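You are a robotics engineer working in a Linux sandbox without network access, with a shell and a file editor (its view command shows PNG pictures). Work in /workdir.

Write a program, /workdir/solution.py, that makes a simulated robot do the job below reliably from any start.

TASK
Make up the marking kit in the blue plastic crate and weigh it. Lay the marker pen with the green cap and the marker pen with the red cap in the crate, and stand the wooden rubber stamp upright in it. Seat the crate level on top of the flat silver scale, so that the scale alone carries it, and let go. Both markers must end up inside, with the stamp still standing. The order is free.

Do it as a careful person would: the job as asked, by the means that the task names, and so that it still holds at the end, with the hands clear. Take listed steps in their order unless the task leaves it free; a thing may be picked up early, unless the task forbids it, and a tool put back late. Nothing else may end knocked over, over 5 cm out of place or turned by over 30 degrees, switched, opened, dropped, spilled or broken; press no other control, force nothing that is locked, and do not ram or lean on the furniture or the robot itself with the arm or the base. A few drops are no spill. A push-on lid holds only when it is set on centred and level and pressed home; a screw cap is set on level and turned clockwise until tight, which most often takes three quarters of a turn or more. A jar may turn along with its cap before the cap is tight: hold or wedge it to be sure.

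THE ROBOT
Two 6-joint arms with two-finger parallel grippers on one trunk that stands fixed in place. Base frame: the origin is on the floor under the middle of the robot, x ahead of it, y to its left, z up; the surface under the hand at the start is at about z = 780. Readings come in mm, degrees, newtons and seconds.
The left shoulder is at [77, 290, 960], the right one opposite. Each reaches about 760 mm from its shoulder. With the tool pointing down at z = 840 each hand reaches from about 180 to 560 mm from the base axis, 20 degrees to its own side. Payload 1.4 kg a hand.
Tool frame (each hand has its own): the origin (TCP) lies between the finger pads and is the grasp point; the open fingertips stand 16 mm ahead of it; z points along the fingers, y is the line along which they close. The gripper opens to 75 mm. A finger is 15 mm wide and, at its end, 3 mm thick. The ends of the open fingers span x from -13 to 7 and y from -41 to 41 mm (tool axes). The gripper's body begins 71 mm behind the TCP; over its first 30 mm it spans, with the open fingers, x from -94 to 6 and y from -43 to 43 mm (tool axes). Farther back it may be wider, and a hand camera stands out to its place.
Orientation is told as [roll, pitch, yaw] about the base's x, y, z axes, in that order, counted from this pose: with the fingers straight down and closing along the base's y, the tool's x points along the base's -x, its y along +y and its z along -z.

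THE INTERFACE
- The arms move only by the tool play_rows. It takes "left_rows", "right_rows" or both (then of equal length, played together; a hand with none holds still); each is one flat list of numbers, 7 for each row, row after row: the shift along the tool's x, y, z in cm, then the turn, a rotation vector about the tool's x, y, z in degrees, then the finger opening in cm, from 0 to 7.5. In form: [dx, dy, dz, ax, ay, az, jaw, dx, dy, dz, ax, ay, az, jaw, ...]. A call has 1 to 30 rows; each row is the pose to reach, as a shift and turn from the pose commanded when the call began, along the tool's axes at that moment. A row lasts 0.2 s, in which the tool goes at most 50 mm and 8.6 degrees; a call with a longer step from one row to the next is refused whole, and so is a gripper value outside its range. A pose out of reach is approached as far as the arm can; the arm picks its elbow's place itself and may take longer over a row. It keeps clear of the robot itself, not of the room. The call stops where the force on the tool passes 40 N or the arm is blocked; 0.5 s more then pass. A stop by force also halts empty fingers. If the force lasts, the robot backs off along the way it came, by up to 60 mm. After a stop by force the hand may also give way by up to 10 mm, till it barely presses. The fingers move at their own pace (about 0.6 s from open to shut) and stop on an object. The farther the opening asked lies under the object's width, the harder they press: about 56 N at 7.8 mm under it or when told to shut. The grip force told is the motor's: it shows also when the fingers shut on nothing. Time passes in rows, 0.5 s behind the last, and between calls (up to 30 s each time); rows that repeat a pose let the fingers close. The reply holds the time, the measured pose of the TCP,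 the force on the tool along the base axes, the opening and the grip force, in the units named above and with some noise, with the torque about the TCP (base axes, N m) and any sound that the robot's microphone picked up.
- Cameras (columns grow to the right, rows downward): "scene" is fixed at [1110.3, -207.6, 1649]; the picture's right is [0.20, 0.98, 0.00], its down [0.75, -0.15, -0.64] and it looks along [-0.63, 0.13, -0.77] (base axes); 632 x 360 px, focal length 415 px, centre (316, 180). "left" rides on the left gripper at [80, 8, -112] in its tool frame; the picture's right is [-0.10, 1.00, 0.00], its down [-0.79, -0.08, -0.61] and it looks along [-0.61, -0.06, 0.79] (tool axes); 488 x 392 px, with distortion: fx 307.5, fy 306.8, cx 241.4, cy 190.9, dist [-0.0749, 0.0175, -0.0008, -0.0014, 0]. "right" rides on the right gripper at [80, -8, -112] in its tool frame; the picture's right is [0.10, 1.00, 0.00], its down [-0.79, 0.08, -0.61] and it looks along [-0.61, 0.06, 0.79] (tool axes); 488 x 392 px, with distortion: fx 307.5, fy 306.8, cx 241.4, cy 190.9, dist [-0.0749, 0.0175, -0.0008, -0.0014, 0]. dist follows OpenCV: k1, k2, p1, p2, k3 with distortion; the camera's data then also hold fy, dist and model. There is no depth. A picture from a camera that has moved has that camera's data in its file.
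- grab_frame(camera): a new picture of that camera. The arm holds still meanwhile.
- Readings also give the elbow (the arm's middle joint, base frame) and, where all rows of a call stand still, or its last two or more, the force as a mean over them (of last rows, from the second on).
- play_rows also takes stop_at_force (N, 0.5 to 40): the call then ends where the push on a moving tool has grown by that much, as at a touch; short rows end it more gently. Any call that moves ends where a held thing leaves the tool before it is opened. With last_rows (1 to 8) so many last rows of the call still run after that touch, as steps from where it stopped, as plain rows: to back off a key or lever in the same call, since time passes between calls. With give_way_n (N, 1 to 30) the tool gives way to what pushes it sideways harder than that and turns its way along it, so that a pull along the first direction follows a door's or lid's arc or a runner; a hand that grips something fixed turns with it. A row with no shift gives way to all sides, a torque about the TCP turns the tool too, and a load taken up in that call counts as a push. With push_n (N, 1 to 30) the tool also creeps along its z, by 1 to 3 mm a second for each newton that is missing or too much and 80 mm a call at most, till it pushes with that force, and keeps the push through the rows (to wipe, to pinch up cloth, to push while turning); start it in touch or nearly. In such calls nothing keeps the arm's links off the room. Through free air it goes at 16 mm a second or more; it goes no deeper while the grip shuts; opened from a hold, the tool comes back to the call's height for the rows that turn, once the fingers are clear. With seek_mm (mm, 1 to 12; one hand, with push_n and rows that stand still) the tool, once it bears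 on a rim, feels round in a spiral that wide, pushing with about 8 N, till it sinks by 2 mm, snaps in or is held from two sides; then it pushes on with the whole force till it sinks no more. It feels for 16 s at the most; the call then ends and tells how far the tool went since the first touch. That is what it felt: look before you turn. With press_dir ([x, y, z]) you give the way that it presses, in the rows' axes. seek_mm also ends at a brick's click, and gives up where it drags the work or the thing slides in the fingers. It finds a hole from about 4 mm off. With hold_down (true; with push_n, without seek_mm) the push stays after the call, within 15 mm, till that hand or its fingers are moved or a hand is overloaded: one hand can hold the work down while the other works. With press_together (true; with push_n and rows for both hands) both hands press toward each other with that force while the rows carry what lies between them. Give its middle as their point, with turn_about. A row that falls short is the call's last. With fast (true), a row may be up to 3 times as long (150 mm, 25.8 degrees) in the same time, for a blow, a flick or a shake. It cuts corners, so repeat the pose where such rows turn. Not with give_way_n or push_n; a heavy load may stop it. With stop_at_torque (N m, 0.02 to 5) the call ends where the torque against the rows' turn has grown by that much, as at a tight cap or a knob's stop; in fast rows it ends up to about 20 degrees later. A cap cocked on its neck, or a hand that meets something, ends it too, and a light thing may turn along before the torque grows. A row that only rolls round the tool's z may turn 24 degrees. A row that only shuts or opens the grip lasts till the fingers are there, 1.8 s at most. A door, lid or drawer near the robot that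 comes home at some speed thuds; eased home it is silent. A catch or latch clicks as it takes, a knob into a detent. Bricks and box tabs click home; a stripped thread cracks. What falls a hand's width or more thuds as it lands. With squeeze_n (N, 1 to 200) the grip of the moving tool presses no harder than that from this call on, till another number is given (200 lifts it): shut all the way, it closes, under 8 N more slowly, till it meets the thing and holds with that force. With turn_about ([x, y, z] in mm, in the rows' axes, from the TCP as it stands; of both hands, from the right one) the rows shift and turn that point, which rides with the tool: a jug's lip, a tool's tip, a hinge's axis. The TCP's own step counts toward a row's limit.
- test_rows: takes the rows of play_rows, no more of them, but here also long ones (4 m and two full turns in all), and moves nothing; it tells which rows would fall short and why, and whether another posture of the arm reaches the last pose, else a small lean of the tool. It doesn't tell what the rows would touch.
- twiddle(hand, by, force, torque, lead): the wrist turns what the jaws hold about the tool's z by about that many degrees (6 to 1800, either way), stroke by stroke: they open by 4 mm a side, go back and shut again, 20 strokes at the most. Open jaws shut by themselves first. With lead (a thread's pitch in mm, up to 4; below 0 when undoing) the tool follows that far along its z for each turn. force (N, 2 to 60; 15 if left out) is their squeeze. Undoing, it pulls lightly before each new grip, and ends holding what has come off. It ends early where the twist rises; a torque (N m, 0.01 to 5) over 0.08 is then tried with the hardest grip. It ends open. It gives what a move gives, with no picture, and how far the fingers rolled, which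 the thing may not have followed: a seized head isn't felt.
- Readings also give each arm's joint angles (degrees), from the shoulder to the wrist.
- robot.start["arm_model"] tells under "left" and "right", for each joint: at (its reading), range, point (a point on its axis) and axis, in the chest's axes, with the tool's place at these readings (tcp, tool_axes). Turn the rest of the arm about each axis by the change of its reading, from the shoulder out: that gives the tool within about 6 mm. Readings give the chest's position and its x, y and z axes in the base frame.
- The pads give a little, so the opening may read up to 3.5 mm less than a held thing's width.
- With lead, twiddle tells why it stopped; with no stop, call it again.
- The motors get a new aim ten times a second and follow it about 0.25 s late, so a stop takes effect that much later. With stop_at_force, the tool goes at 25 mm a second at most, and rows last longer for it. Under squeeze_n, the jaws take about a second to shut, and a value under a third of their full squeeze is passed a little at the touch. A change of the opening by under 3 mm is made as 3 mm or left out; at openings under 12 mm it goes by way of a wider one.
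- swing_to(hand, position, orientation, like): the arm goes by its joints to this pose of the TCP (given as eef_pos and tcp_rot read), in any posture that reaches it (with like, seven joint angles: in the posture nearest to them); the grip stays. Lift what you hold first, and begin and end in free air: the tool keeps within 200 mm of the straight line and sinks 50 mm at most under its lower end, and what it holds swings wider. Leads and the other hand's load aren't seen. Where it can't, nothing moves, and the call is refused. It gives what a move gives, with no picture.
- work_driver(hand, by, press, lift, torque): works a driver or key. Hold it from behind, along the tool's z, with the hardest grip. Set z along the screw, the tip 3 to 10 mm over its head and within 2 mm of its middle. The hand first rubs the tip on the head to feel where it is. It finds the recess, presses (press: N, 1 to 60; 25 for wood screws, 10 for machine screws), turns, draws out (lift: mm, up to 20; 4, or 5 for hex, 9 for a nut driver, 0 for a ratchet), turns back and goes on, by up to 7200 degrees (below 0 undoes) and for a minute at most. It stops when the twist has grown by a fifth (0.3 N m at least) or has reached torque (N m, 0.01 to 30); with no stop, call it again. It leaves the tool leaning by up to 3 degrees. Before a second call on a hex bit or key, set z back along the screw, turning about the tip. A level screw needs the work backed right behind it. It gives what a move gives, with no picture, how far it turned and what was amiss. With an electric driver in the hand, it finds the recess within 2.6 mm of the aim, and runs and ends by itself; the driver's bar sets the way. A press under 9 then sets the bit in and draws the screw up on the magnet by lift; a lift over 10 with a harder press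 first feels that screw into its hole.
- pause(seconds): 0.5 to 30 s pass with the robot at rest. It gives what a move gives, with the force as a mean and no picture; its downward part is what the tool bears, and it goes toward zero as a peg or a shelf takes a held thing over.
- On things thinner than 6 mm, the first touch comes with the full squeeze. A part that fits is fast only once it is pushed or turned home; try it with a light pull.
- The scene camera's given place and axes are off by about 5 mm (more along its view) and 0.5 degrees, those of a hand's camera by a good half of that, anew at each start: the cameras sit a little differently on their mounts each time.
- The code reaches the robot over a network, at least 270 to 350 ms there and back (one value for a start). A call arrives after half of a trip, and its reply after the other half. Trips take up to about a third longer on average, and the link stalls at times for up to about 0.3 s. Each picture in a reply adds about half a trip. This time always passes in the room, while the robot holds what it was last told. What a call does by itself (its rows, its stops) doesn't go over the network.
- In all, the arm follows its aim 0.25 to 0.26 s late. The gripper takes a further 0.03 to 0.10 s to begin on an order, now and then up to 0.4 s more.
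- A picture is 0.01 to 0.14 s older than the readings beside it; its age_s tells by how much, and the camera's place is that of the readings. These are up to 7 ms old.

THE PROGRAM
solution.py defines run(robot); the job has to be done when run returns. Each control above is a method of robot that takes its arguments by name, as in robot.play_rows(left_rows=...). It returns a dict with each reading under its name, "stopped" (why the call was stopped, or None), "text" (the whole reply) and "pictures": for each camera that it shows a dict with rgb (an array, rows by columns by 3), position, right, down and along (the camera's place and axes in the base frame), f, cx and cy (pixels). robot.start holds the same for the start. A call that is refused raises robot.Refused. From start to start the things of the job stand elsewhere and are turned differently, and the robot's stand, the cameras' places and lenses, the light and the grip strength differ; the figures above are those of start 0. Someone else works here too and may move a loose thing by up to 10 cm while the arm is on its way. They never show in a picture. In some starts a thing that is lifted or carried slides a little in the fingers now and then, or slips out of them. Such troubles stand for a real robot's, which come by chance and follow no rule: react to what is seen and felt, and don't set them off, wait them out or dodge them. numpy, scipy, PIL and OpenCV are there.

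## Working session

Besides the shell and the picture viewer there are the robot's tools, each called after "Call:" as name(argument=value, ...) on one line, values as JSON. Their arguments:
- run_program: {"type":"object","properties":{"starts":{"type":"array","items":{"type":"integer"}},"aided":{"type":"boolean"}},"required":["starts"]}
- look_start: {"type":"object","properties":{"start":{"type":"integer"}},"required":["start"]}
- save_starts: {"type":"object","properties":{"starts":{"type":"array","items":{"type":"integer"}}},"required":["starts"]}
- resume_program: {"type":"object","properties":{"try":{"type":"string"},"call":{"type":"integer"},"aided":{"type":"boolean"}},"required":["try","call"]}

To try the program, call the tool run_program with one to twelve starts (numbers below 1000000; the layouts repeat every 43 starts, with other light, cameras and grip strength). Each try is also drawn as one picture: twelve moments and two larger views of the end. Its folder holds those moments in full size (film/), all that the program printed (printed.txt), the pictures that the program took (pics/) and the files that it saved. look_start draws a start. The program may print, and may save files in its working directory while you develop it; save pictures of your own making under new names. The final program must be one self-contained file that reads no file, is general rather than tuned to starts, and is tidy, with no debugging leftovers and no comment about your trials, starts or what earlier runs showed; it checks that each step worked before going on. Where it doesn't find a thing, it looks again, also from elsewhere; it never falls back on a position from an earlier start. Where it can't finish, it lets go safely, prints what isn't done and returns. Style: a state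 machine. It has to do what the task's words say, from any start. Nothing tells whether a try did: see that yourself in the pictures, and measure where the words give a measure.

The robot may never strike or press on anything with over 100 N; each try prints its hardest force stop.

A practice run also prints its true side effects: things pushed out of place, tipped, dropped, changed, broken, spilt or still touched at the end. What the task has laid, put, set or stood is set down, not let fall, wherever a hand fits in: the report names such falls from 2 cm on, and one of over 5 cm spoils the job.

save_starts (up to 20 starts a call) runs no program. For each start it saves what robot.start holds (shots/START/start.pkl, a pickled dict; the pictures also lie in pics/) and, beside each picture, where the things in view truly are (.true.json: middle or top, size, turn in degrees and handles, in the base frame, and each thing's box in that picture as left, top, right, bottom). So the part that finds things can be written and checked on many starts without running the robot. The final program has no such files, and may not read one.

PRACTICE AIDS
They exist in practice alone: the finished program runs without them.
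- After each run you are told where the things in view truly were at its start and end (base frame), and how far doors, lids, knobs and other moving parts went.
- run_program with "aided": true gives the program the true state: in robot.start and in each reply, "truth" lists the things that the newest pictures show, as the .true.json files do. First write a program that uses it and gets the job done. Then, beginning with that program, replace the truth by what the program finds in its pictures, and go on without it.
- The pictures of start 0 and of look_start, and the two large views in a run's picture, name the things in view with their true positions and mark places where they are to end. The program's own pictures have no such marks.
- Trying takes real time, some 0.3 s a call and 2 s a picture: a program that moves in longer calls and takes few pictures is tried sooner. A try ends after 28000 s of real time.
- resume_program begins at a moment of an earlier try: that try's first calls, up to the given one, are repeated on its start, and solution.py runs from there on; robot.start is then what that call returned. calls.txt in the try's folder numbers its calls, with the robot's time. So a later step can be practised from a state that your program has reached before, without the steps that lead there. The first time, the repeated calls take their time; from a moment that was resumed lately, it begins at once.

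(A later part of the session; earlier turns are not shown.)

View /workdir/dev/v.png

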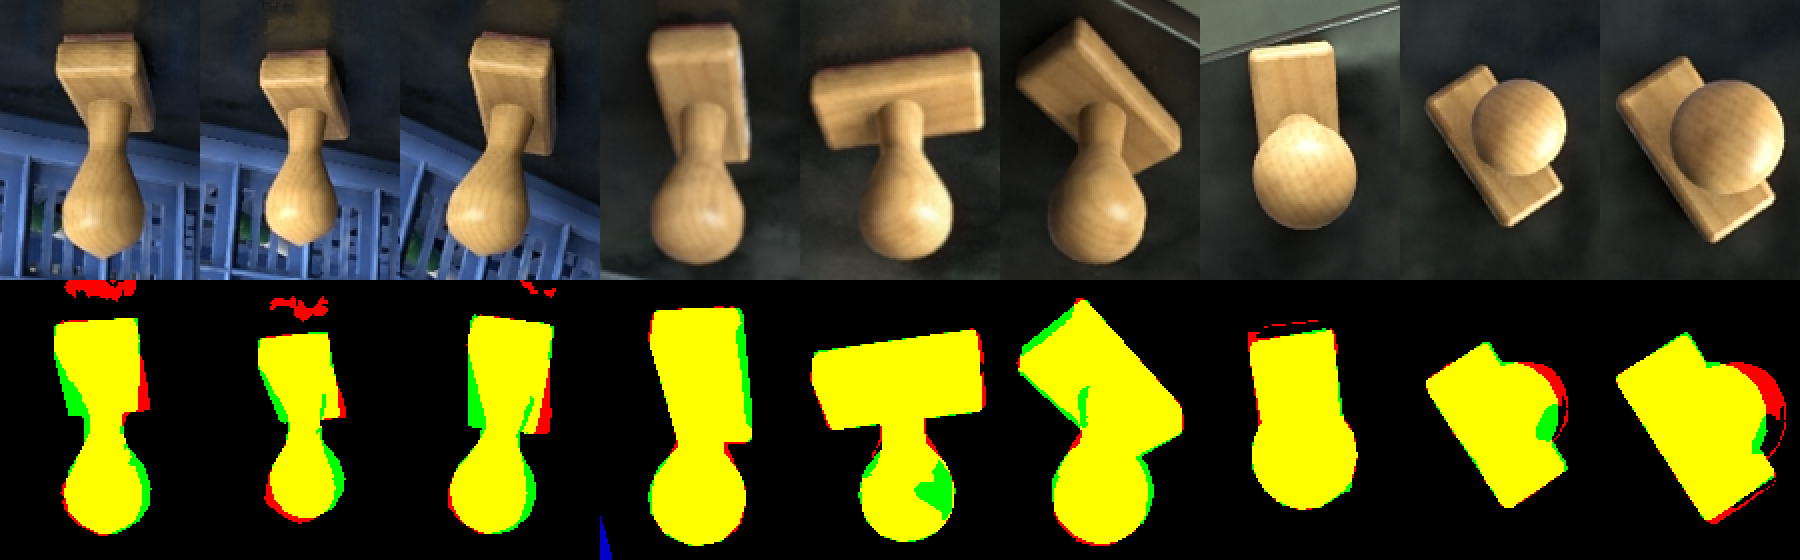

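```bash
cd /workdir; ls; ls dev src runs; wc -l src/*; cat src/a_head.py src/b_vision.py
```

```text
dev
log.txt
pics
runs
shots
solution.py
src
start0
dev:
allviews.py
build.sh
collect.py
droop.py
e1.py
ed.py
hand.pkl
hook.py
hp.py
kin.py
lay.py
lib0.py
m0.png
m1.png
m2.png
mont.py
pics.py
s.sh
shape.py
src_v012
t.py
tp.py
tv.pkl
tv.py
v.png
views.pkl
vis0.py

runs:
003_start0
004_start18
005_start10
005_start18
006_start4
007_start4
008_start4
009_start0
009_start10
009_start2
009_start3
012_start0
012_start12
012_start17
012_start18
012_start2
012_start7
013_start0
014_start1
014_start13
014_start2
014_start20
014_start5
014_start6
014_start7
014_start8

src:
a_head.py
b_vision.py
c_motion.py
d_plan.py
e_job.py
  123 src/a_head.py
  300 src/b_vision.py
  220 src/c_motion.py
  298 src/d_plan.py
  483 src/e_job.py
 1424 total
"""Make up the marking kit in the blue crate and seat the crate on the scale.

Lengths are in mm and angles in radians, in the robot's base frame, unless a name says otherwise.
"""
import copy
from dataclasses import dataclass, field

import cv2
import numpy as np
from scipy import ndimage, optimize
from scipy.spatial.transform import Rotation

TABLE = 780.0
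UP = np.array([0.0, 0.0, 1.0])
CRATE_HALF = np.array([200.0, 150.0])
CRATE_HEIGHT, CRATE_FLOOR, CRATE_WALL = 170.0, 12.0, 12.0
SCALE_HALF, SCALE_HEIGHT = np.array([120.0, 105.0]), 18.0
PARCEL_HALF, PARCEL_HEIGHT = np.array([112.0, 60.0]), 64.0
LABEL_HALF = np.array([75.0, 50.0])
PEN_HALF, PEN_RADIUS = 67.5, 9.0
KNOB_HEIGHT, KNOB_RADIUS = 61.0, 17.0
rad = np.radians


# ---------------------------------------------------------------- geometry

def turn(axis, angle):
    """Rotation matrix (or a stack of them) about the axis 'x', 'y' or 'z'."""
    angle = np.asarray(angle, float)
    k = 'xyz'.index(axis)
    i, j = (k + 1) % 3, (k + 2) % 3
    matrix = np.zeros(angle.shape + (3, 3))
    matrix[..., k, k] = 1
    matrix[..., i, i] = matrix[..., j, j] = np.cos(angle)
    matrix[..., j, i], matrix[..., i, j] = np.sin(angle), -np.sin(angle)
    return matrix


def wrap(angle, period=2 * np.pi):
    return (angle + period / 2) % period - period / 2


def unit(vector):
    return vector / np.linalg.norm(vector, axis=-1, keepdims=True)


def grid(*axes):
    """All combinations of the given values, one in each row."""
    return np.stack(np.meshgrid(*axes, indexing='ij'), -1).reshape(-1, len(axes)).astype(float)


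@dataclass
class Pose:
    p: np.ndarray
    R: np.ndarray = field(default_factory=lambda: np.eye(3))

    @staticmethod
    def flat(x, y, z, yaw=0.0):
        return Pose(np.array([x, y, z], float), turn('z', yaw))

    @property
    def yaw(self):
        return float(np.arctan2(self.R[1, 0], self.R[0, 0]))

    def to_base(self, points):
        return np.asarray(points, float) @ self.R.T + self.p

    def to_local(self, points):
        return (np.asarray(points, float) - self.p) @ self.R

    def inverse(self):
        return Pose(-self.p @ self.R, self.R.T)

    def shifted(self, shift):
        return Pose(self.p + shift, self.R)

    def __matmul__(self, other):
        return Pose(self.to_base(other.p), self.R @ other.R)

    def angle_to(self, other):
        return float(Rotation.from_matrix(self.R.T @ other.R).magnitude())

    def line_to(self, other, step, step_angle=rad(6)):
        """Poses on the straight way to another pose, this one left out."""
        spin = Rotation.from_matrix(self.R.T @ other.R).as_rotvec()
        count = int(max(np.linalg.norm(other.p - self.p) / step, np.linalg.norm(spin) / step_angle)) + 1
        return [Pose(self.p + share * (other.p - self.p), self.R @ Rotation.from_rotvec(share * spin).as_matrix())
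                for share in np.arange(1, count + 1) / count]


@dataclass
class Box:
    pose: Pose
    half: np.ndarray

    @staticmethod
    def standing(foot, half, height):
        return Box(foot @ Pose(UP * height / 2), np.array([half[0], half[1], height / 2]))

    def distance(self, points):
        """Signed distance of points from the box."""
        beyond = np.abs(self.pose.to_local(points)) - self.half
        return np.linalg.norm(np.maximum(beyond, 0), axis=-1) + np.minimum(beyond.max(-1), 0)


def outline(half, corner, spacing):
    """Points round a rounded rectangle, and the outward normal at each."""
    points, normals = [], []
    for quarter in range(4):
        along, across = (half[1], half[0]) if quarter % 2 == 0 else half
        spin = turn('z', quarter * np.pi / 2)[:2, :2]
        for offset in np.linspace(corner - along, along - corner, int(2 * (along - corner) / spacing) + 1):
            points.append(spin @ [across, offset])
            normals.append(spin @ [1.0, 0.0])
        diagonal = np.sqrt([0.5, 0.5])
        points.append(spin @ ([across - corner, along - corner] + corner * diagonal))
        normals.append(spin @ diagonal)
    return np.array(points), np.array(normals)


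def at_height(points, z):
    return np.concatenate([points, np.full(points.shape[:-1] + (1,), float(z))], -1)


# ---------------------------------------------------------------- seeing

def ramp(value, low, high):
    return np.clip((value - low) / (high - low), 0, 1)


class View:
    """One picture, with its camera and a map (0 to 1) for each colour of interest."""

    def __init__(self, picture):
        axes = np.array([picture['right'], picture['down'], picture['along']], float).T
        self.pose = Pose(np.array(picture['position'], float), axes)
        self.focal = np.array([picture['f'], picture.get('fy', picture['f'])], float)
        self.centre = np.array([picture['cx'], picture['cy']], float)
        self.dist = np.array(picture.get('dist', np.zeros(5)), float)
        rgb = cv2.GaussianBlur(np.asarray(picture['rgb'], np.float32), (0, 0), 0.6)
        level = np.log(rgb + 12)
        chroma = level - level[..., 1:2]
        greyish = (np.abs(chroma).max(-1) < 0.35) & (rgb.max(-1) < 245) & (rgb.max(-1) > 20)
        if greyish.any():
            level -= np.median(chroma[greyish], 0)
        r, g, b = np.moveaxis(level, -1, 0)
        hue = (r - g) / np.maximum(r - b, 0.05)
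        self.light = level.min(-1)
        self.colour = {
            'blue': ramp(np.minimum(b - g, 0.6 * (b - r)), 0.1, 0.3),
            'green': ramp(g - np.maximum(r, b), 0.12, 0.34),
            'red': ramp(r - g, 0.25, 0.6) * ramp(hue, 0.62, 0.8),
            'wood': ramp(r - b, 0.2, 0.5) * ramp(hue, 0.8, 0.62) * ramp(hue, 0.1, 0.25),
        }
        self.hidden = np.zeros(r.shape, np.uint8)

    def project(self, points):
        local = self.pose.to_local(points)
        depth = np.maximum(local[..., 2], 1.0)
        x, y = np.clip(local[..., 0] / depth, -2, 2), np.clip(local[..., 1] / depth, -2, 2)
        k1, k2, p1, p2, k3 = self.dist
        r2 = x * x + y * y
        gain = 1 + r2 * (k1 + r2 * (k2 + r2 * k3))
        bent = [x * gain + 2 * p1 * x * y + p2 * (r2 + 2 * x * x), y * gain + p1 * (r2 + 2 * y * y) + 2 * p2 * x * y]
        return np.stack(bent, -1) * self.focal + self.centre

    def on_plane(self, pixel, z):
        """The point at height z that a pixel shows, and the size of that pixel there."""
        flat = ((np.asarray(pixel, float) - self.centre) / self.focal).reshape(1, 1, 2)
        ray = self.pose.R @ np.append(cv2.undistortPoints(flat, np.eye(3), self.dist).ravel(), 1)
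        depth = (z - self.pose.p[2]) / min(ray[2], -1e-3)
        return self.pose.p + depth * ray, depth / self.focal[0]

    def sample(self, image, pixels, outside=0.0):
        return ndimage.map_coordinates(image, [pixels[..., 1], pixels[..., 0]], order=1, cval=outside)

    def draw(self, parts):
        """The silhouette of convex parts, each given by its corner points."""
        mask = np.zeros(self.light.shape, np.uint8)
        for part in parts:
            hull = cv2.convexHull(np.round(self.project(part) * 16).astype(np.int32))
            cv2.fillConvexPoly(mask, hull, 1, shift=4)
        return mask

    def hide(self, centres, radii):
        """Mark what lies behind these balls as unseen."""
        depths = self.pose.to_local(centres)[:, 2]
        for pixel, radius, depth in zip(self.project(centres), radii, depths):
            if depth > 1.5 * radius:
                cv2.circle(self.hidden, tuple(int(v) for v in pixel), int(radius * self.focal[0] / depth) + 3, 1, -1)

    def blobs(self, colour, z, least, most):
        """Places at height z, within the work area, of patches of a colour with an area between two bounds."""
        mask = cv2.morphologyEx((self.colour[colour] > 0.5).astype(np.uint8), cv2.MORPH_CLOSE, np.ones((5, 5)))
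        _, _, stats, middles = cv2.connectedComponentsWithStats(mask)
        found = []
        for pixels, middle in zip(stats[1:, cv2.CC_STAT_AREA], middles[1:]):
            place, size = self.on_plane(middle, z)
            if pixels >= 4 and least < pixels * size ** 2 < most and in_work_area(place):
                found.append((pixels * size ** 2, place))
        return [place for _, place in sorted(found, key=lambda blob: -blob[0])[:5]]


def in_work_area(place):
    return 170 < place[0] < 1050 and abs(place[1]) < 640


def narrow_down(score, best, spans, rounds=5, count=5):
    """Climb a score, which takes a stack of guesses, on ever finer grids."""
    steps = grid(*[np.linspace(-1, 1, count)] * len(best))
    spans, value = np.array(spans, float), 0.0
    for _ in range(rounds):
        guesses = best + steps * spans
        values = score(guesses)
        best, value, spans = guesses[values.argmax()], float(values.max()), spans * 0.5
    return best, value


def spread(guesses, points, z):
    """Model points set at each guess of (x, y, yaw)."""
    return points @ np.swapaxes(turn('z', guesses[:, 2]), 1, 2) + at_height(guesses[:, None, :2], z)


def simplex(cost, first, steps):
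    first = np.array(first, float)
    corners = np.vstack([first, first + np.diag(steps)])
    options = dict(initial_simplex=corners, maxfev=110 * len(first), xatol=0.2, fatol=1e-4)
    result = optimize.minimize(cost, first, method='Nelder-Mead', options=options)
    return result.x, float(result.fun)


def overlap(view, mask, parts):
    """Shared part of a mask and a model's silhouette over their union, with unseen pixels left out."""
    seen = 1 - view.hidden
    drawn = view.draw(parts) & seen
    shared = cv2.countNonZero(drawn & mask)
    return shared / max(cv2.countNonZero(drawn | (mask & seen)), 1)


SCALE_TOP = at_height(outline(SCALE_HALF, 16, 8)[0], SCALE_HEIGHT)
CRATE_HULL = np.vstack([at_height(outline(CRATE_HALF - inset, 14, 400)[0], z) for inset, z in ((3, 2), (0, 168))])


def crate_patch(view):
    """The largest blue patch of the work area, with its slots and holes filled in."""
    mask = cv2.morphologyEx((view.colour['blue'] > 0.6).astype(np.uint8), cv2.MORPH_CLOSE, np.ones((3, 3)))
    mask = cv2.morphologyEx(ndimage.binary_fill_holes(mask).astype(np.uint8), cv2.MORPH_OPEN, np.ones((7, 7)))
    _, labels, stats, middles = cv2.connectedComponentsWithStats(mask)
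    for label in np.argsort(-stats[1:, cv2.CC_STAT_AREA]) + 1:
        place, size = view.on_plane(middles[label], TABLE + CRATE_HEIGHT / 2)
        if in_work_area(place) and stats[label, cv2.CC_STAT_AREA] * size ** 2 > 20000:
            return (labels == label).astype(np.uint8), place
    return None, None


def crate_pose(stand, scale=None):
    """The middle of the underside for a stand (x, y, yaw, lean); a lean raises the right side.

    The crate is as low as the table and the scale let it be.
    """
    x, y, yaw, lean = stand
    pose = Pose(np.array([x, y, 0.0]), turn('z', yaw) @ turn('x', -lean))
    height = TABLE + abs(np.sin(lean)) * (CRATE_HALF[1] - 5)
    if scale is not None:
        below = pose.to_local(scale.to_base(SCALE_TOP) - UP * (TABLE + SCALE_HEIGHT))
        covered = (np.abs(below[:, :2]) < CRATE_HALF - 15).all(-1)
        if covered.any():
            height = max(height, TABLE + SCALE_HEIGHT + below[covered, 2].max())
    return pose.shifted(UP * height)


def resting_lean(stand, scale):
    """The lean that the crate takes by itself."""
    return min(rad(np.arange(0, 12, 0.5)), key=lambda lean: crate_pose([*stand[:3], lean], scale).p[2])


def fit_crate(view, scale, lean, guess=None):
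    """The stand (x, y, yaw, lean) of a crate with a known lean, from its silhouette, or None."""
    mask, place = crate_patch(view)
    if mask is None:
        return None

    def stand(v):
        return np.array([v[0], v[1], wrap(rad(v[2]), np.pi), lean])

    def cost(v):
        return -overlap(view, mask, [crate_pose(stand(v), scale).to_base(CRATE_HULL)])

    firsts = sorted(([*place[:2], yaw] for yaw in range(-90, 90, 15)), key=cost)[:2]
    if guess is not None:
        firsts[1] = [*guess[:2], np.degrees(guess[2])]
    best, _ = min((simplex(cost, first, [15, 15, 4]) for first in firsts), key=lambda fit: fit[1])
    best, value = simplex(cost, best, [5, 5, 1.5])
    return stand(best) if -value > 0.85 else None


def fit_rim(view, rim):
    """The outer edge of the crate's right rim near a pose on it (x along it, y inward): (pose, score)."""
    line = grid(np.linspace(-50, 90, 29), [0], [0])

    def score(guesses):
        trial = np.stack([np.zeros(len(guesses)), *guesses.T], -1)
        inner, outer = (view.project(rim.to_base(spread(trial, line + [0, off, 0], 0))) for off in (4, -3))
        seen = (view.sample(view.hidden, inner, 1) == 0) & (view.sample(view.hidden, outer, 1) == 0)
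        step = view.sample(view.colour['blue'], inner) - view.sample(view.colour['blue'], outer)
        return (step * seen).sum(-1) / (seen.sum(-1) + 4)

    guesses = grid(np.arange(-50, 51, 3), rad(np.arange(-12, 13, 2)))
    (shift, yaw), value = narrow_down(score, guesses[score(guesses).argmax()], [3, rad(2)], 3)
    return rim @ Pose.flat(0, shift, 0, yaw), value


def fit_plate(view, half, z, middle, reach, clear_of, bright=False):
    """The flat rounded rectangle at height z, near a middle and clear of a box, whose edges show best: (pose, score)."""
    cell = 3.0
    count = int((reach + np.linalg.norm(half) + 15) / cell)
    steps = np.arange(-count, count + 1) * cell
    places = at_height(grid(steps, steps).reshape(len(steps), -1, 2) + middle[:2], z)
    pixels = view.project(places)
    blocked = cv2.dilate(np.maximum(view.hidden, view.colour['blue'] > 0.6).astype(np.uint8), np.ones((5, 5)))
    seen = cv2.erode((view.sample(blocked, pixels, 1) == 0).astype(np.float32), np.ones((5, 5)))
    grain = view.on_plane(view.project(at_height(middle[:2], z)), z)[1]
    light = view.sample(cv2.GaussianBlur(view.light, (0, 0), max(0.3, 0.4 * cell / grain)), pixels)
    light = cv2.GaussianBlur(light, (0, 0), 0.8)
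    slope_x, slope_y = np.gradient(light)
    points, normals = outline(half, 16, cell)
    size = 2 * int(np.linalg.norm(half) / cell + 2) + 1
    inside = (np.abs(steps)[:, None] <= reach) & (np.abs(steps) <= reach) & (clear_of.distance(places) > 0.7 * half[1])

    def gather(image, offsets):
        kernel = np.zeros((size, size), np.float32)
        np.add.at(kernel, tuple(np.round(offsets / cell).astype(int).T + size // 2), 1 / len(offsets))
        return cv2.filter2D(image.astype(np.float32), -1, kernel, borderType=cv2.BORDER_CONSTANT)

    def firm(slope):
        return slope / (np.abs(slope) + 0.04)

    face = grid(np.arange(14 - half[0], half[0] - 14, 6), np.arange(14 - half[1], half[1] - 14, 6))
    roughness = firm(np.hypot(slope_x, slope_y)) * seen
    best = (None, -1.0)
    for yaw in rad(np.arange(-90, 90, 2.5)):
        spin = turn('z', yaw)[:2, :2]
        total = 0
        for axis in (0, 1):
            across, along = spin[:, axis], spin[:, 1 - axis]
            edge = firm(slope_x * across[0] + slope_y * across[1])
            clutter = np.abs(firm(slope_x * along[0] + slope_y * along[1]))
            for sign in (1, -1):
                side = points[normals[:, axis] * sign > 0.9] @ spin.T
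                total = total + gather(((-sign * edge if bright else np.abs(edge)) - 0.7 * clutter) * seen, side) / 4
        score = total / (gather(seen, points @ spin.T) + 0.25) * 1.25
        if not bright:
            score = score - 0.4 * gather(roughness, face @ spin.T) / (gather(seen, face @ spin.T) + 0.01)
        row, column = np.unravel_index(np.where(inside, score, -1).argmax(), score.shape)
        if score[row, column] > best[1]:
            best = (Pose.flat(middle[0] + steps[row], middle[1] + steps[column], TABLE, yaw), float(score[row, column]))
    return best


PEN_CAP = grid(np.linspace(22, 63, 6), [-5, 0, 5], [0])
PEN_TAIL = grid([-64], [-4, 0, 4], [0])
PEN_BARREL = grid(np.linspace(-54, 12, 7), [-4, 4], [0])
PEN_FLANKS = grid(np.linspace(-54, 12, 7), [-16, 16], [0])
PEN_AROUND = np.vstack([grid(np.linspace(22, 63, 5), [-15, 15], [0]), grid([-73, 73], [-4, 0, 4], [0]), PEN_BARREL])


def fit_pen(view, colour, floor):
    """The pen with a cap of this colour lying at a floor's height: (pose with x toward the cap, score)."""
    z = floor + PEN_RADIUS
    tint = view.colour[colour]

    def score(guesses):
        def read(image, points, outside=0.0):
            return view.sample(image, view.project(spread(guesses, points, z)), outside)
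        flanks = read(view.light, PEN_FLANKS, 9.0)
        contrast = ramp(read(view.light, PEN_BARREL) - flanks, 0, 0.9).mean(-1)
        return (read(tint, PEN_CAP).mean(-1) + 0.35 * read(tint, PEN_TAIL).mean(-1) + 0.65 * contrast
                - 1.2 * read(tint, PEN_AROUND).mean(-1)) / 2

    best = (None, 0.0)
    for place in view.blobs(colour, z, 20, 2500):
        along, yaw = grid([-63, -52, -42, -32, -22, 64], rad(np.arange(0, 360, 5))).T
        guesses = np.stack([place[0] + along * np.cos(yaw), place[1] + along * np.sin(yaw), yaw], -1)
        for first in guesses[np.argsort(-score(guesses))[:3]]:
            (x, y, heading), value = narrow_down(score, first, [8, 8, rad(7)])
            if value > best[1]:
                best = (Pose.flat(x, y, z, heading), value)
    return best


def ball(radius, z):
    lift, around = rad(grid(np.arange(-75, 90, 25), np.arange(0, 360, 24))).T
    return radius * np.stack([np.cos(lift) * np.cos(around), np.cos(lift) * np.sin(around), np.sin(lift)], -1) + z * UP


STAMP_PARTS = [grid([-30, 30], [-15, 15], [4, 22]), np.vstack([ball(6.5, 26), ball(7.5, 46)]), ball(KNOB_RADIUS, KNOB_HEIGHT)]
STAMP_RESTS = {
    'upright': Pose(np.zeros(3)),
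    'on its face': Pose(np.array([0, -30.0, 16.5]), turn('x', -np.pi / 2)),
    'on its end': Pose(np.array([-30.0, 0, 31]), turn('y', rad(109))),
}


def fit_stamp(view, floor, rest='upright'):
    """The stamp, resting in the given way at a floor's height: (pose of the middle of its sole, score)."""
    wood = (view.colour['wood'] > 0.5).astype(np.uint8)
    best = (None, 0.0)
    for place in view.blobs('wood', floor + (35 if rest == 'upright' else 16), 120, 7000)[:2]:
        mask = wood & view.draw([place + ball(65, 0)])

        def pose(v):
            return Pose.flat(place[0] + v[0], place[1] + v[1], floor, rad(v[2])) @ STAMP_RESTS[rest]

        def cost(v):
            return -overlap(view, mask, [pose(v).to_base(part) for part in STAMP_PARTS])

        firsts = sorted(grid([-12, 0, 12], [-12, 0, 12], np.arange(0, 180 if rest == 'upright' else 360, 30)), key=cost)
        fit, value = min((simplex(cost, first, [6, 6, 15]) for first in firsts[:3]), key=lambda fit: fit[1])
        if -value > best[1]:
            best = (pose(fit), -value)
    return best
```

```bash
cd /workdir; cat src/c_motion.py
```

```text
# ---------------------------------------------------------------- the arms

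SIDES, OTHER = {'left': 1, 'right': -1}, {'left': 'right', 'right': 'left'}
FINGERS_DOWN = np.diag([-1.0, 1.0, -1.0])
UPPER_ARM, FOREARM, FOREARM_CRANK = 264.0, float(np.hypot(245, 60)), float(np.arctan2(60, 245))
SHOULDER_OUT, WRIST_LINK, WRIST_TO_TCP = 20.0, 74.0, np.array([44.0, 0.0, 166.3])
LOWEST, HIGHEST = rad([-100, -60, 25, -80, 25, -113]), rad([100, 112, 160, 85, 155, 113])
FINGERTIP, WIDE_OPEN = 16.0, 75.0
WRIST_SAG = rad(3.5)
OUT_OF_REACH = 'out of reach'
NO_LOAD = np.zeros((0, 4))


def shoulder(side):
    return np.array([60.0, 300.0 * SIDES[side], 960.0])


def tool_axes(yaw, roll, pitch):
    """Fingers down, pitched about their closing line, rolled and then turned."""
    return turn('z', yaw) @ turn('x', roll) @ turn('y', pitch) @ FINGERS_DOWN


def arm_plane(heading):
    """The normal of the plane that the arm works in, and its directions by their angle below the level."""
    out = np.stack([np.cos(heading), np.sin(heading), 0 * heading], -1)
    return np.cross(UP, out), lambda dip: out * np.cos(dip)[..., None] - UP * np.sin(dip)[..., None]


def forward(side, joints):
    """Tool place, tool axes and balls (middles, radii) round the arm for a stack of joint angles."""
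    heading, lean, bend, nod, swivel, spin = np.moveaxis(joints, -1, 0)
    normal, direction = arm_plane(heading)
    dip = lean + bend - np.pi / 2
    elbow = shoulder(side) + SHOULDER_OUT * direction(0 * dip) + UPPER_ARM * direction(lean - np.pi / 2)
    wrist = elbow + FOREARM * direction(dip - FOREARM_CRANK)
    link, under = direction(dip + nod), direction(dip + nod + np.pi / 2)
    z = link * np.sin(swivel)[..., None] + normal * np.cos(swivel)[..., None]
    x = under * np.cos(spin)[..., None] + np.cross(z, under) * np.sin(spin)[..., None]
    axes = np.stack([x, np.cross(z, x), z], -1)
    knuckle = wrist + WRIST_LINK * link
    middles = [knuckle - 65 * under + 5 * link, wrist, elbow] + [wrist - back * direction(dip) for back in (60, 120, 180)]
    return knuckle + axes @ WRIST_TO_TCP, axes, (np.stack(middles, -2), np.array([40.0, 42, 45, 30, 30, 30]))


def inverse(side, place, axes):
    """Joint angles for a stack of tool poses, and the least angle left to a joint's limit (below 0: out of reach)."""
    x, z = axes[..., 0], axes[..., 2]
    knuckle = place - axes @ WRIST_TO_TCP - shoulder(side)
    heading = np.arctan2(knuckle[..., 1], knuckle[..., 0])
    normal, direction = arm_plane(heading)
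    out = direction(0 * heading)
    dip = np.arctan2(-z[..., 2], (z * out).sum(-1))
    wrist = knuckle - WRIST_LINK * direction(dip) - SHOULDER_OUT * out
    span = np.linalg.norm(wrist, axis=-1)
    fold = np.arccos(np.clip((span ** 2 - UPPER_ARM ** 2 - FOREARM ** 2) / (2 * UPPER_ARM * FOREARM), -1, 1))
    lean = (np.arctan2((wrist * out).sum(-1), wrist[..., 2])
            - np.arctan2(FOREARM * np.sin(fold), UPPER_ARM + FOREARM * np.cos(fold)))
    bend = fold + FOREARM_CRANK
    under = direction(dip + np.pi / 2)
    spin = np.arctan2((x * np.cross(z, under)).sum(-1), (x * under).sum(-1))
    swivel = np.arccos(np.clip((z * normal).sum(-1), -1, 1))
    joints = np.stack([heading, lean, bend, dip - lean - bend + np.pi / 2, swivel, spin], -1)
    stretch = rad(0.6) * (UPPER_ARM + FOREARM - 8 - span)
    return joints, np.minimum(np.minimum(joints - LOWEST, HIGHEST - joints).min(-1), stretch)


def hand_balls(side, jaw):
    """Balls (x, y, z, radius) round the hand in its tool frame; the first four are the fingertips."""
    finger = [(-6, 1.5, 12, 4), (2, 1.5, 12, 4), (-4, 3, -8, 9), (-8, 7, -30, 13), (-8, 12, -56, 15),
              (-35, 10, -57, 14), (-60, 10, -64, 12), (-85, 8, -66, 12)]
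    balls = [(x, sign * (jaw / 2 + y), z, radius) for x, y, z, radius in finger for sign in (1, -1)]
    balls += [(x, y, -84, 19) for x in (-12, -45, -78) for y in (-28, 0, 28)]
    balls += [(-44, 0, -120, 32), (-44, 0, -160, 34), (20, 0, -118, 10), (50, 0, -115, 10), (82, 8 * SIDES[side], -114, 21)]
    return np.array(balls, float)


def body_balls(side, joints, jaw, load=NO_LOAD):
    """Middles and radii of the balls round the load, the hand and the arm, in that order."""
    place, axes, (middles, radii) = forward(side, joints)
    balls = np.vstack([load, hand_balls(side, jaw)])
    on_tool = place[..., None, :] + balls[:, :3] @ np.swapaxes(axes, -1, -2)
    return np.concatenate([on_tool, middles], -2), np.concatenate([balls[:, 3], radii])


def gaps(middles, radii, boxes):
    """For each ball, its distance from the nearest box."""
    least = np.full(middles.shape[:-1], 200.0)
    for box in boxes:
        least = np.minimum(least, box.distance(middles.reshape(-1, 3)).reshape(least.shape))
    return least - radii


def plan_way(side, start, goal, boxes, jaw, load=NO_LOAD):
    """Joint angles at the corners of a way that keeps clear of the boxes and the table, or None."""
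    shares = np.linspace(0, 1, 11)[1:, None]
    weights = np.array([2.5, 2.5, 2, 1.2, 1, 0.6])

    def clearance(joints):
        middles, radii = body_balls(side, joints, jaw, load)
        return np.minimum(gaps(middles, radii, boxes), middles[..., 2] - radii - TABLE + 10).min(-1)

    def judge(vias):
        ends = np.ones((len(vias), 1, 1))
        corners = np.concatenate([start * ends, vias, goal * ends], 1)
        legs = np.diff(corners, axis=1)
        free = clearance(corners[:, :-1, None] + shares * legs[:, :, None])
        lengths = np.linalg.norm(legs * weights, axis=-1)
        crowding = (np.maximum(45 - free, 0) / 20) ** 3
        return (lengths * (1 + 3 * crowding.mean(-1))).sum(-1) + crowding.max((1, 2)), free.min((1, 2))

    seeds = []
    for first, last in rad(grid([0, 10, 20, 32, 45], [0, 10, 20, 32, 45])):
        a, b = start - first * np.eye(6)[1], goal - last * np.eye(6)[1]
        seeds.append([a, (a + b) / 2, b])
    vias = np.clip(seeds, LOWEST, HIGHEST)
    wanted = min(35.0, clearance(start) - 2, clearance(goal) - 2)
    random = np.random.default_rng(0)
    for attempt in range(16):
        costs, least = judge(vias)
        order = np.argsort(costs)
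        best, free = vias[order[0]], least[order[0]]
        if free >= wanted and (attempt >= 4 or free >= 35):
            break
        noise = random.normal(size=(80, 3, 6)) * (random.random((80, 3, 1)) < 0.6) * 0.3 * 0.88 ** attempt / weights
        vias = np.vstack([best[None], np.clip(vias[order[random.integers(6, size=80)]] + noise, LOWEST, HIGHEST)])
    return np.vstack([start, best, goal]) if free >= min(wanted - 3, 8) else None


class Setback(Exception):
    """A step did not work; the job takes a new look and goes on from there."""


class Arm:
    """One arm. Its soft joints leave the pose that is read off the commanded aim, and the true pose sags below that."""

    def __init__(self, robot, side):
        self.robot, self.side = robot, side
        self.note(robot.start)
        self.aim = self.read
        self.jaw = min(self.width, WIDE_OPEN)
        self.load = NO_LOAD

    def note(self, reply):
        axes = Rotation.from_euler('xyz', reply[f'{self.side}_tcp_rot'], degrees=True).as_matrix() @ FINGERS_DOWN
        self.read = Pose(np.array(reply[f'{self.side}_eef_pos'], float), axes)
        sag = Rotation.from_rotvec(WRIST_SAG * np.cross(UP, axes[:, 2])).as_matrix()
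        wrist = self.read.to_base(-200 * UP)
        self.pose = Pose(wrist + sag @ (self.read.p - wrist), sag @ axes)
        self.width = max(float(reply[f'{self.side}_gripper_width']), 0.0)
        self.joints = inverse(self.side, self.read.p, self.read.R)[0]

    def play(self, aims, **options):
        """Go through aims, given in the base frame. Returns why the arm stopped, or None."""
        for first in range(0, len(aims), 30):
            rows = []
            for aim in aims[first:first + 30]:
                step = self.aim.inverse() @ aim
                rows += [*step.p / 10, *Rotation.from_matrix(step.R).as_rotvec(degrees=True), self.jaw / 10]
            reply = self.robot.play_rows(**{f'{self.side}_rows': [float(v) for v in rows]}, **options)
            self.note(reply)
            short = OUT_OF_REACH in reply['text'] or np.linalg.norm(self.read.p - aim.p) > 70
            if reply['stopped'] or short:
                self.aim = self.read
                return reply['stopped'] or OUT_OF_REACH
            self.aim = aim
        return None

    def follow(self, aims):
        stopped = aims and self.play(self.aim.line_to(aims[0], 40.0, rad(8)) + aims[1:])
        if stopped and (stopped != OUT_OF_REACH or np.linalg.norm(self.read.p - aims[-1].p) > 25):
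            raise Setback(f'the {self.side} arm was stopped: {stopped}')

    def move(self, aim, step=20.0):
        self.follow(self.aim.line_to(aim, step))

    def shift(self, by, step=10.0):
        """Move from where the tool is, whatever it was pressing on."""
        self.move(self.read.shifted(by), step)

    def nudge(self, goal, step=20.0):
        """Change the aim by what the tool lacks of a pose."""
        self.move(Pose(self.aim.p + goal.p - self.pose.p, goal.R @ self.pose.R.T @ self.aim.R), step)

    def set_jaw(self, jaw, **options):
        self.jaw = jaw
        self.play([self.aim] * (4 if jaw == 0 else 2), **options)

    def settle_at(self, pose):
        """Name a nearby pose outright, so that the aim is known exactly again."""
        angles = Rotation.from_matrix(pose.R @ FINGERS_DOWN).as_euler('xyz', degrees=True)
        self.note(self.robot.swing_to(hand=self.side, position=pose.p.tolist(), orientation=angles.tolist()))
        self.aim = pose

    def way_to(self, goal, boxes):
        """Poses on a way to another pose that is clear of the boxes."""
        joints = inverse(self.side, goal.p, goal.R)[0]
        corners = plan_way(self.side, self.joints, joints, boxes, max(self.width, self.jaw), self.load)
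        if corners is None:
            raise Setback(f'there is no free way for the {self.side} arm')
        poses = []
        for a, b in zip(corners, corners[1:]):
            places, axes, _ = forward(self.side, np.linspace(a, b, 41))
            spins = Rotation.from_matrix(np.swapaxes(axes[:-1], 1, 2) @ axes[1:]).magnitude()
            count = int(40 * max(np.linalg.norm(np.diff(places, axis=0), axis=1).max() / 32, spins.max() / rad(7))) + 1
            poses += map(Pose, *forward(self.side, np.linspace(a, b, count + 1)[1:])[:2])
        return poses

    def reach(self, goal, boxes):
        self.follow(self.way_to(goal, boxes))

    def look(self):
        """A picture of the hand's camera, with the hand's own parts marked as unseen."""
        view = View(self.robot.grab_frame(camera=self.side)['pictures'][self.side])
        view.pose = self.pose @ self.read.inverse() @ view.pose
        finger = np.vstack([grid([-9, 8], [-1.5, 5], [17]), grid([-45, 6], [-1.5, 30], [-60])]) + [0, self.width / 2, 0]
        parts = [finger, finger * [1, -1, 1], grid([-95, 6], [-68, 68], [-59, -110])]
        view.hidden = view.draw([self.pose.to_base(part) for part in parts])
        return view
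```

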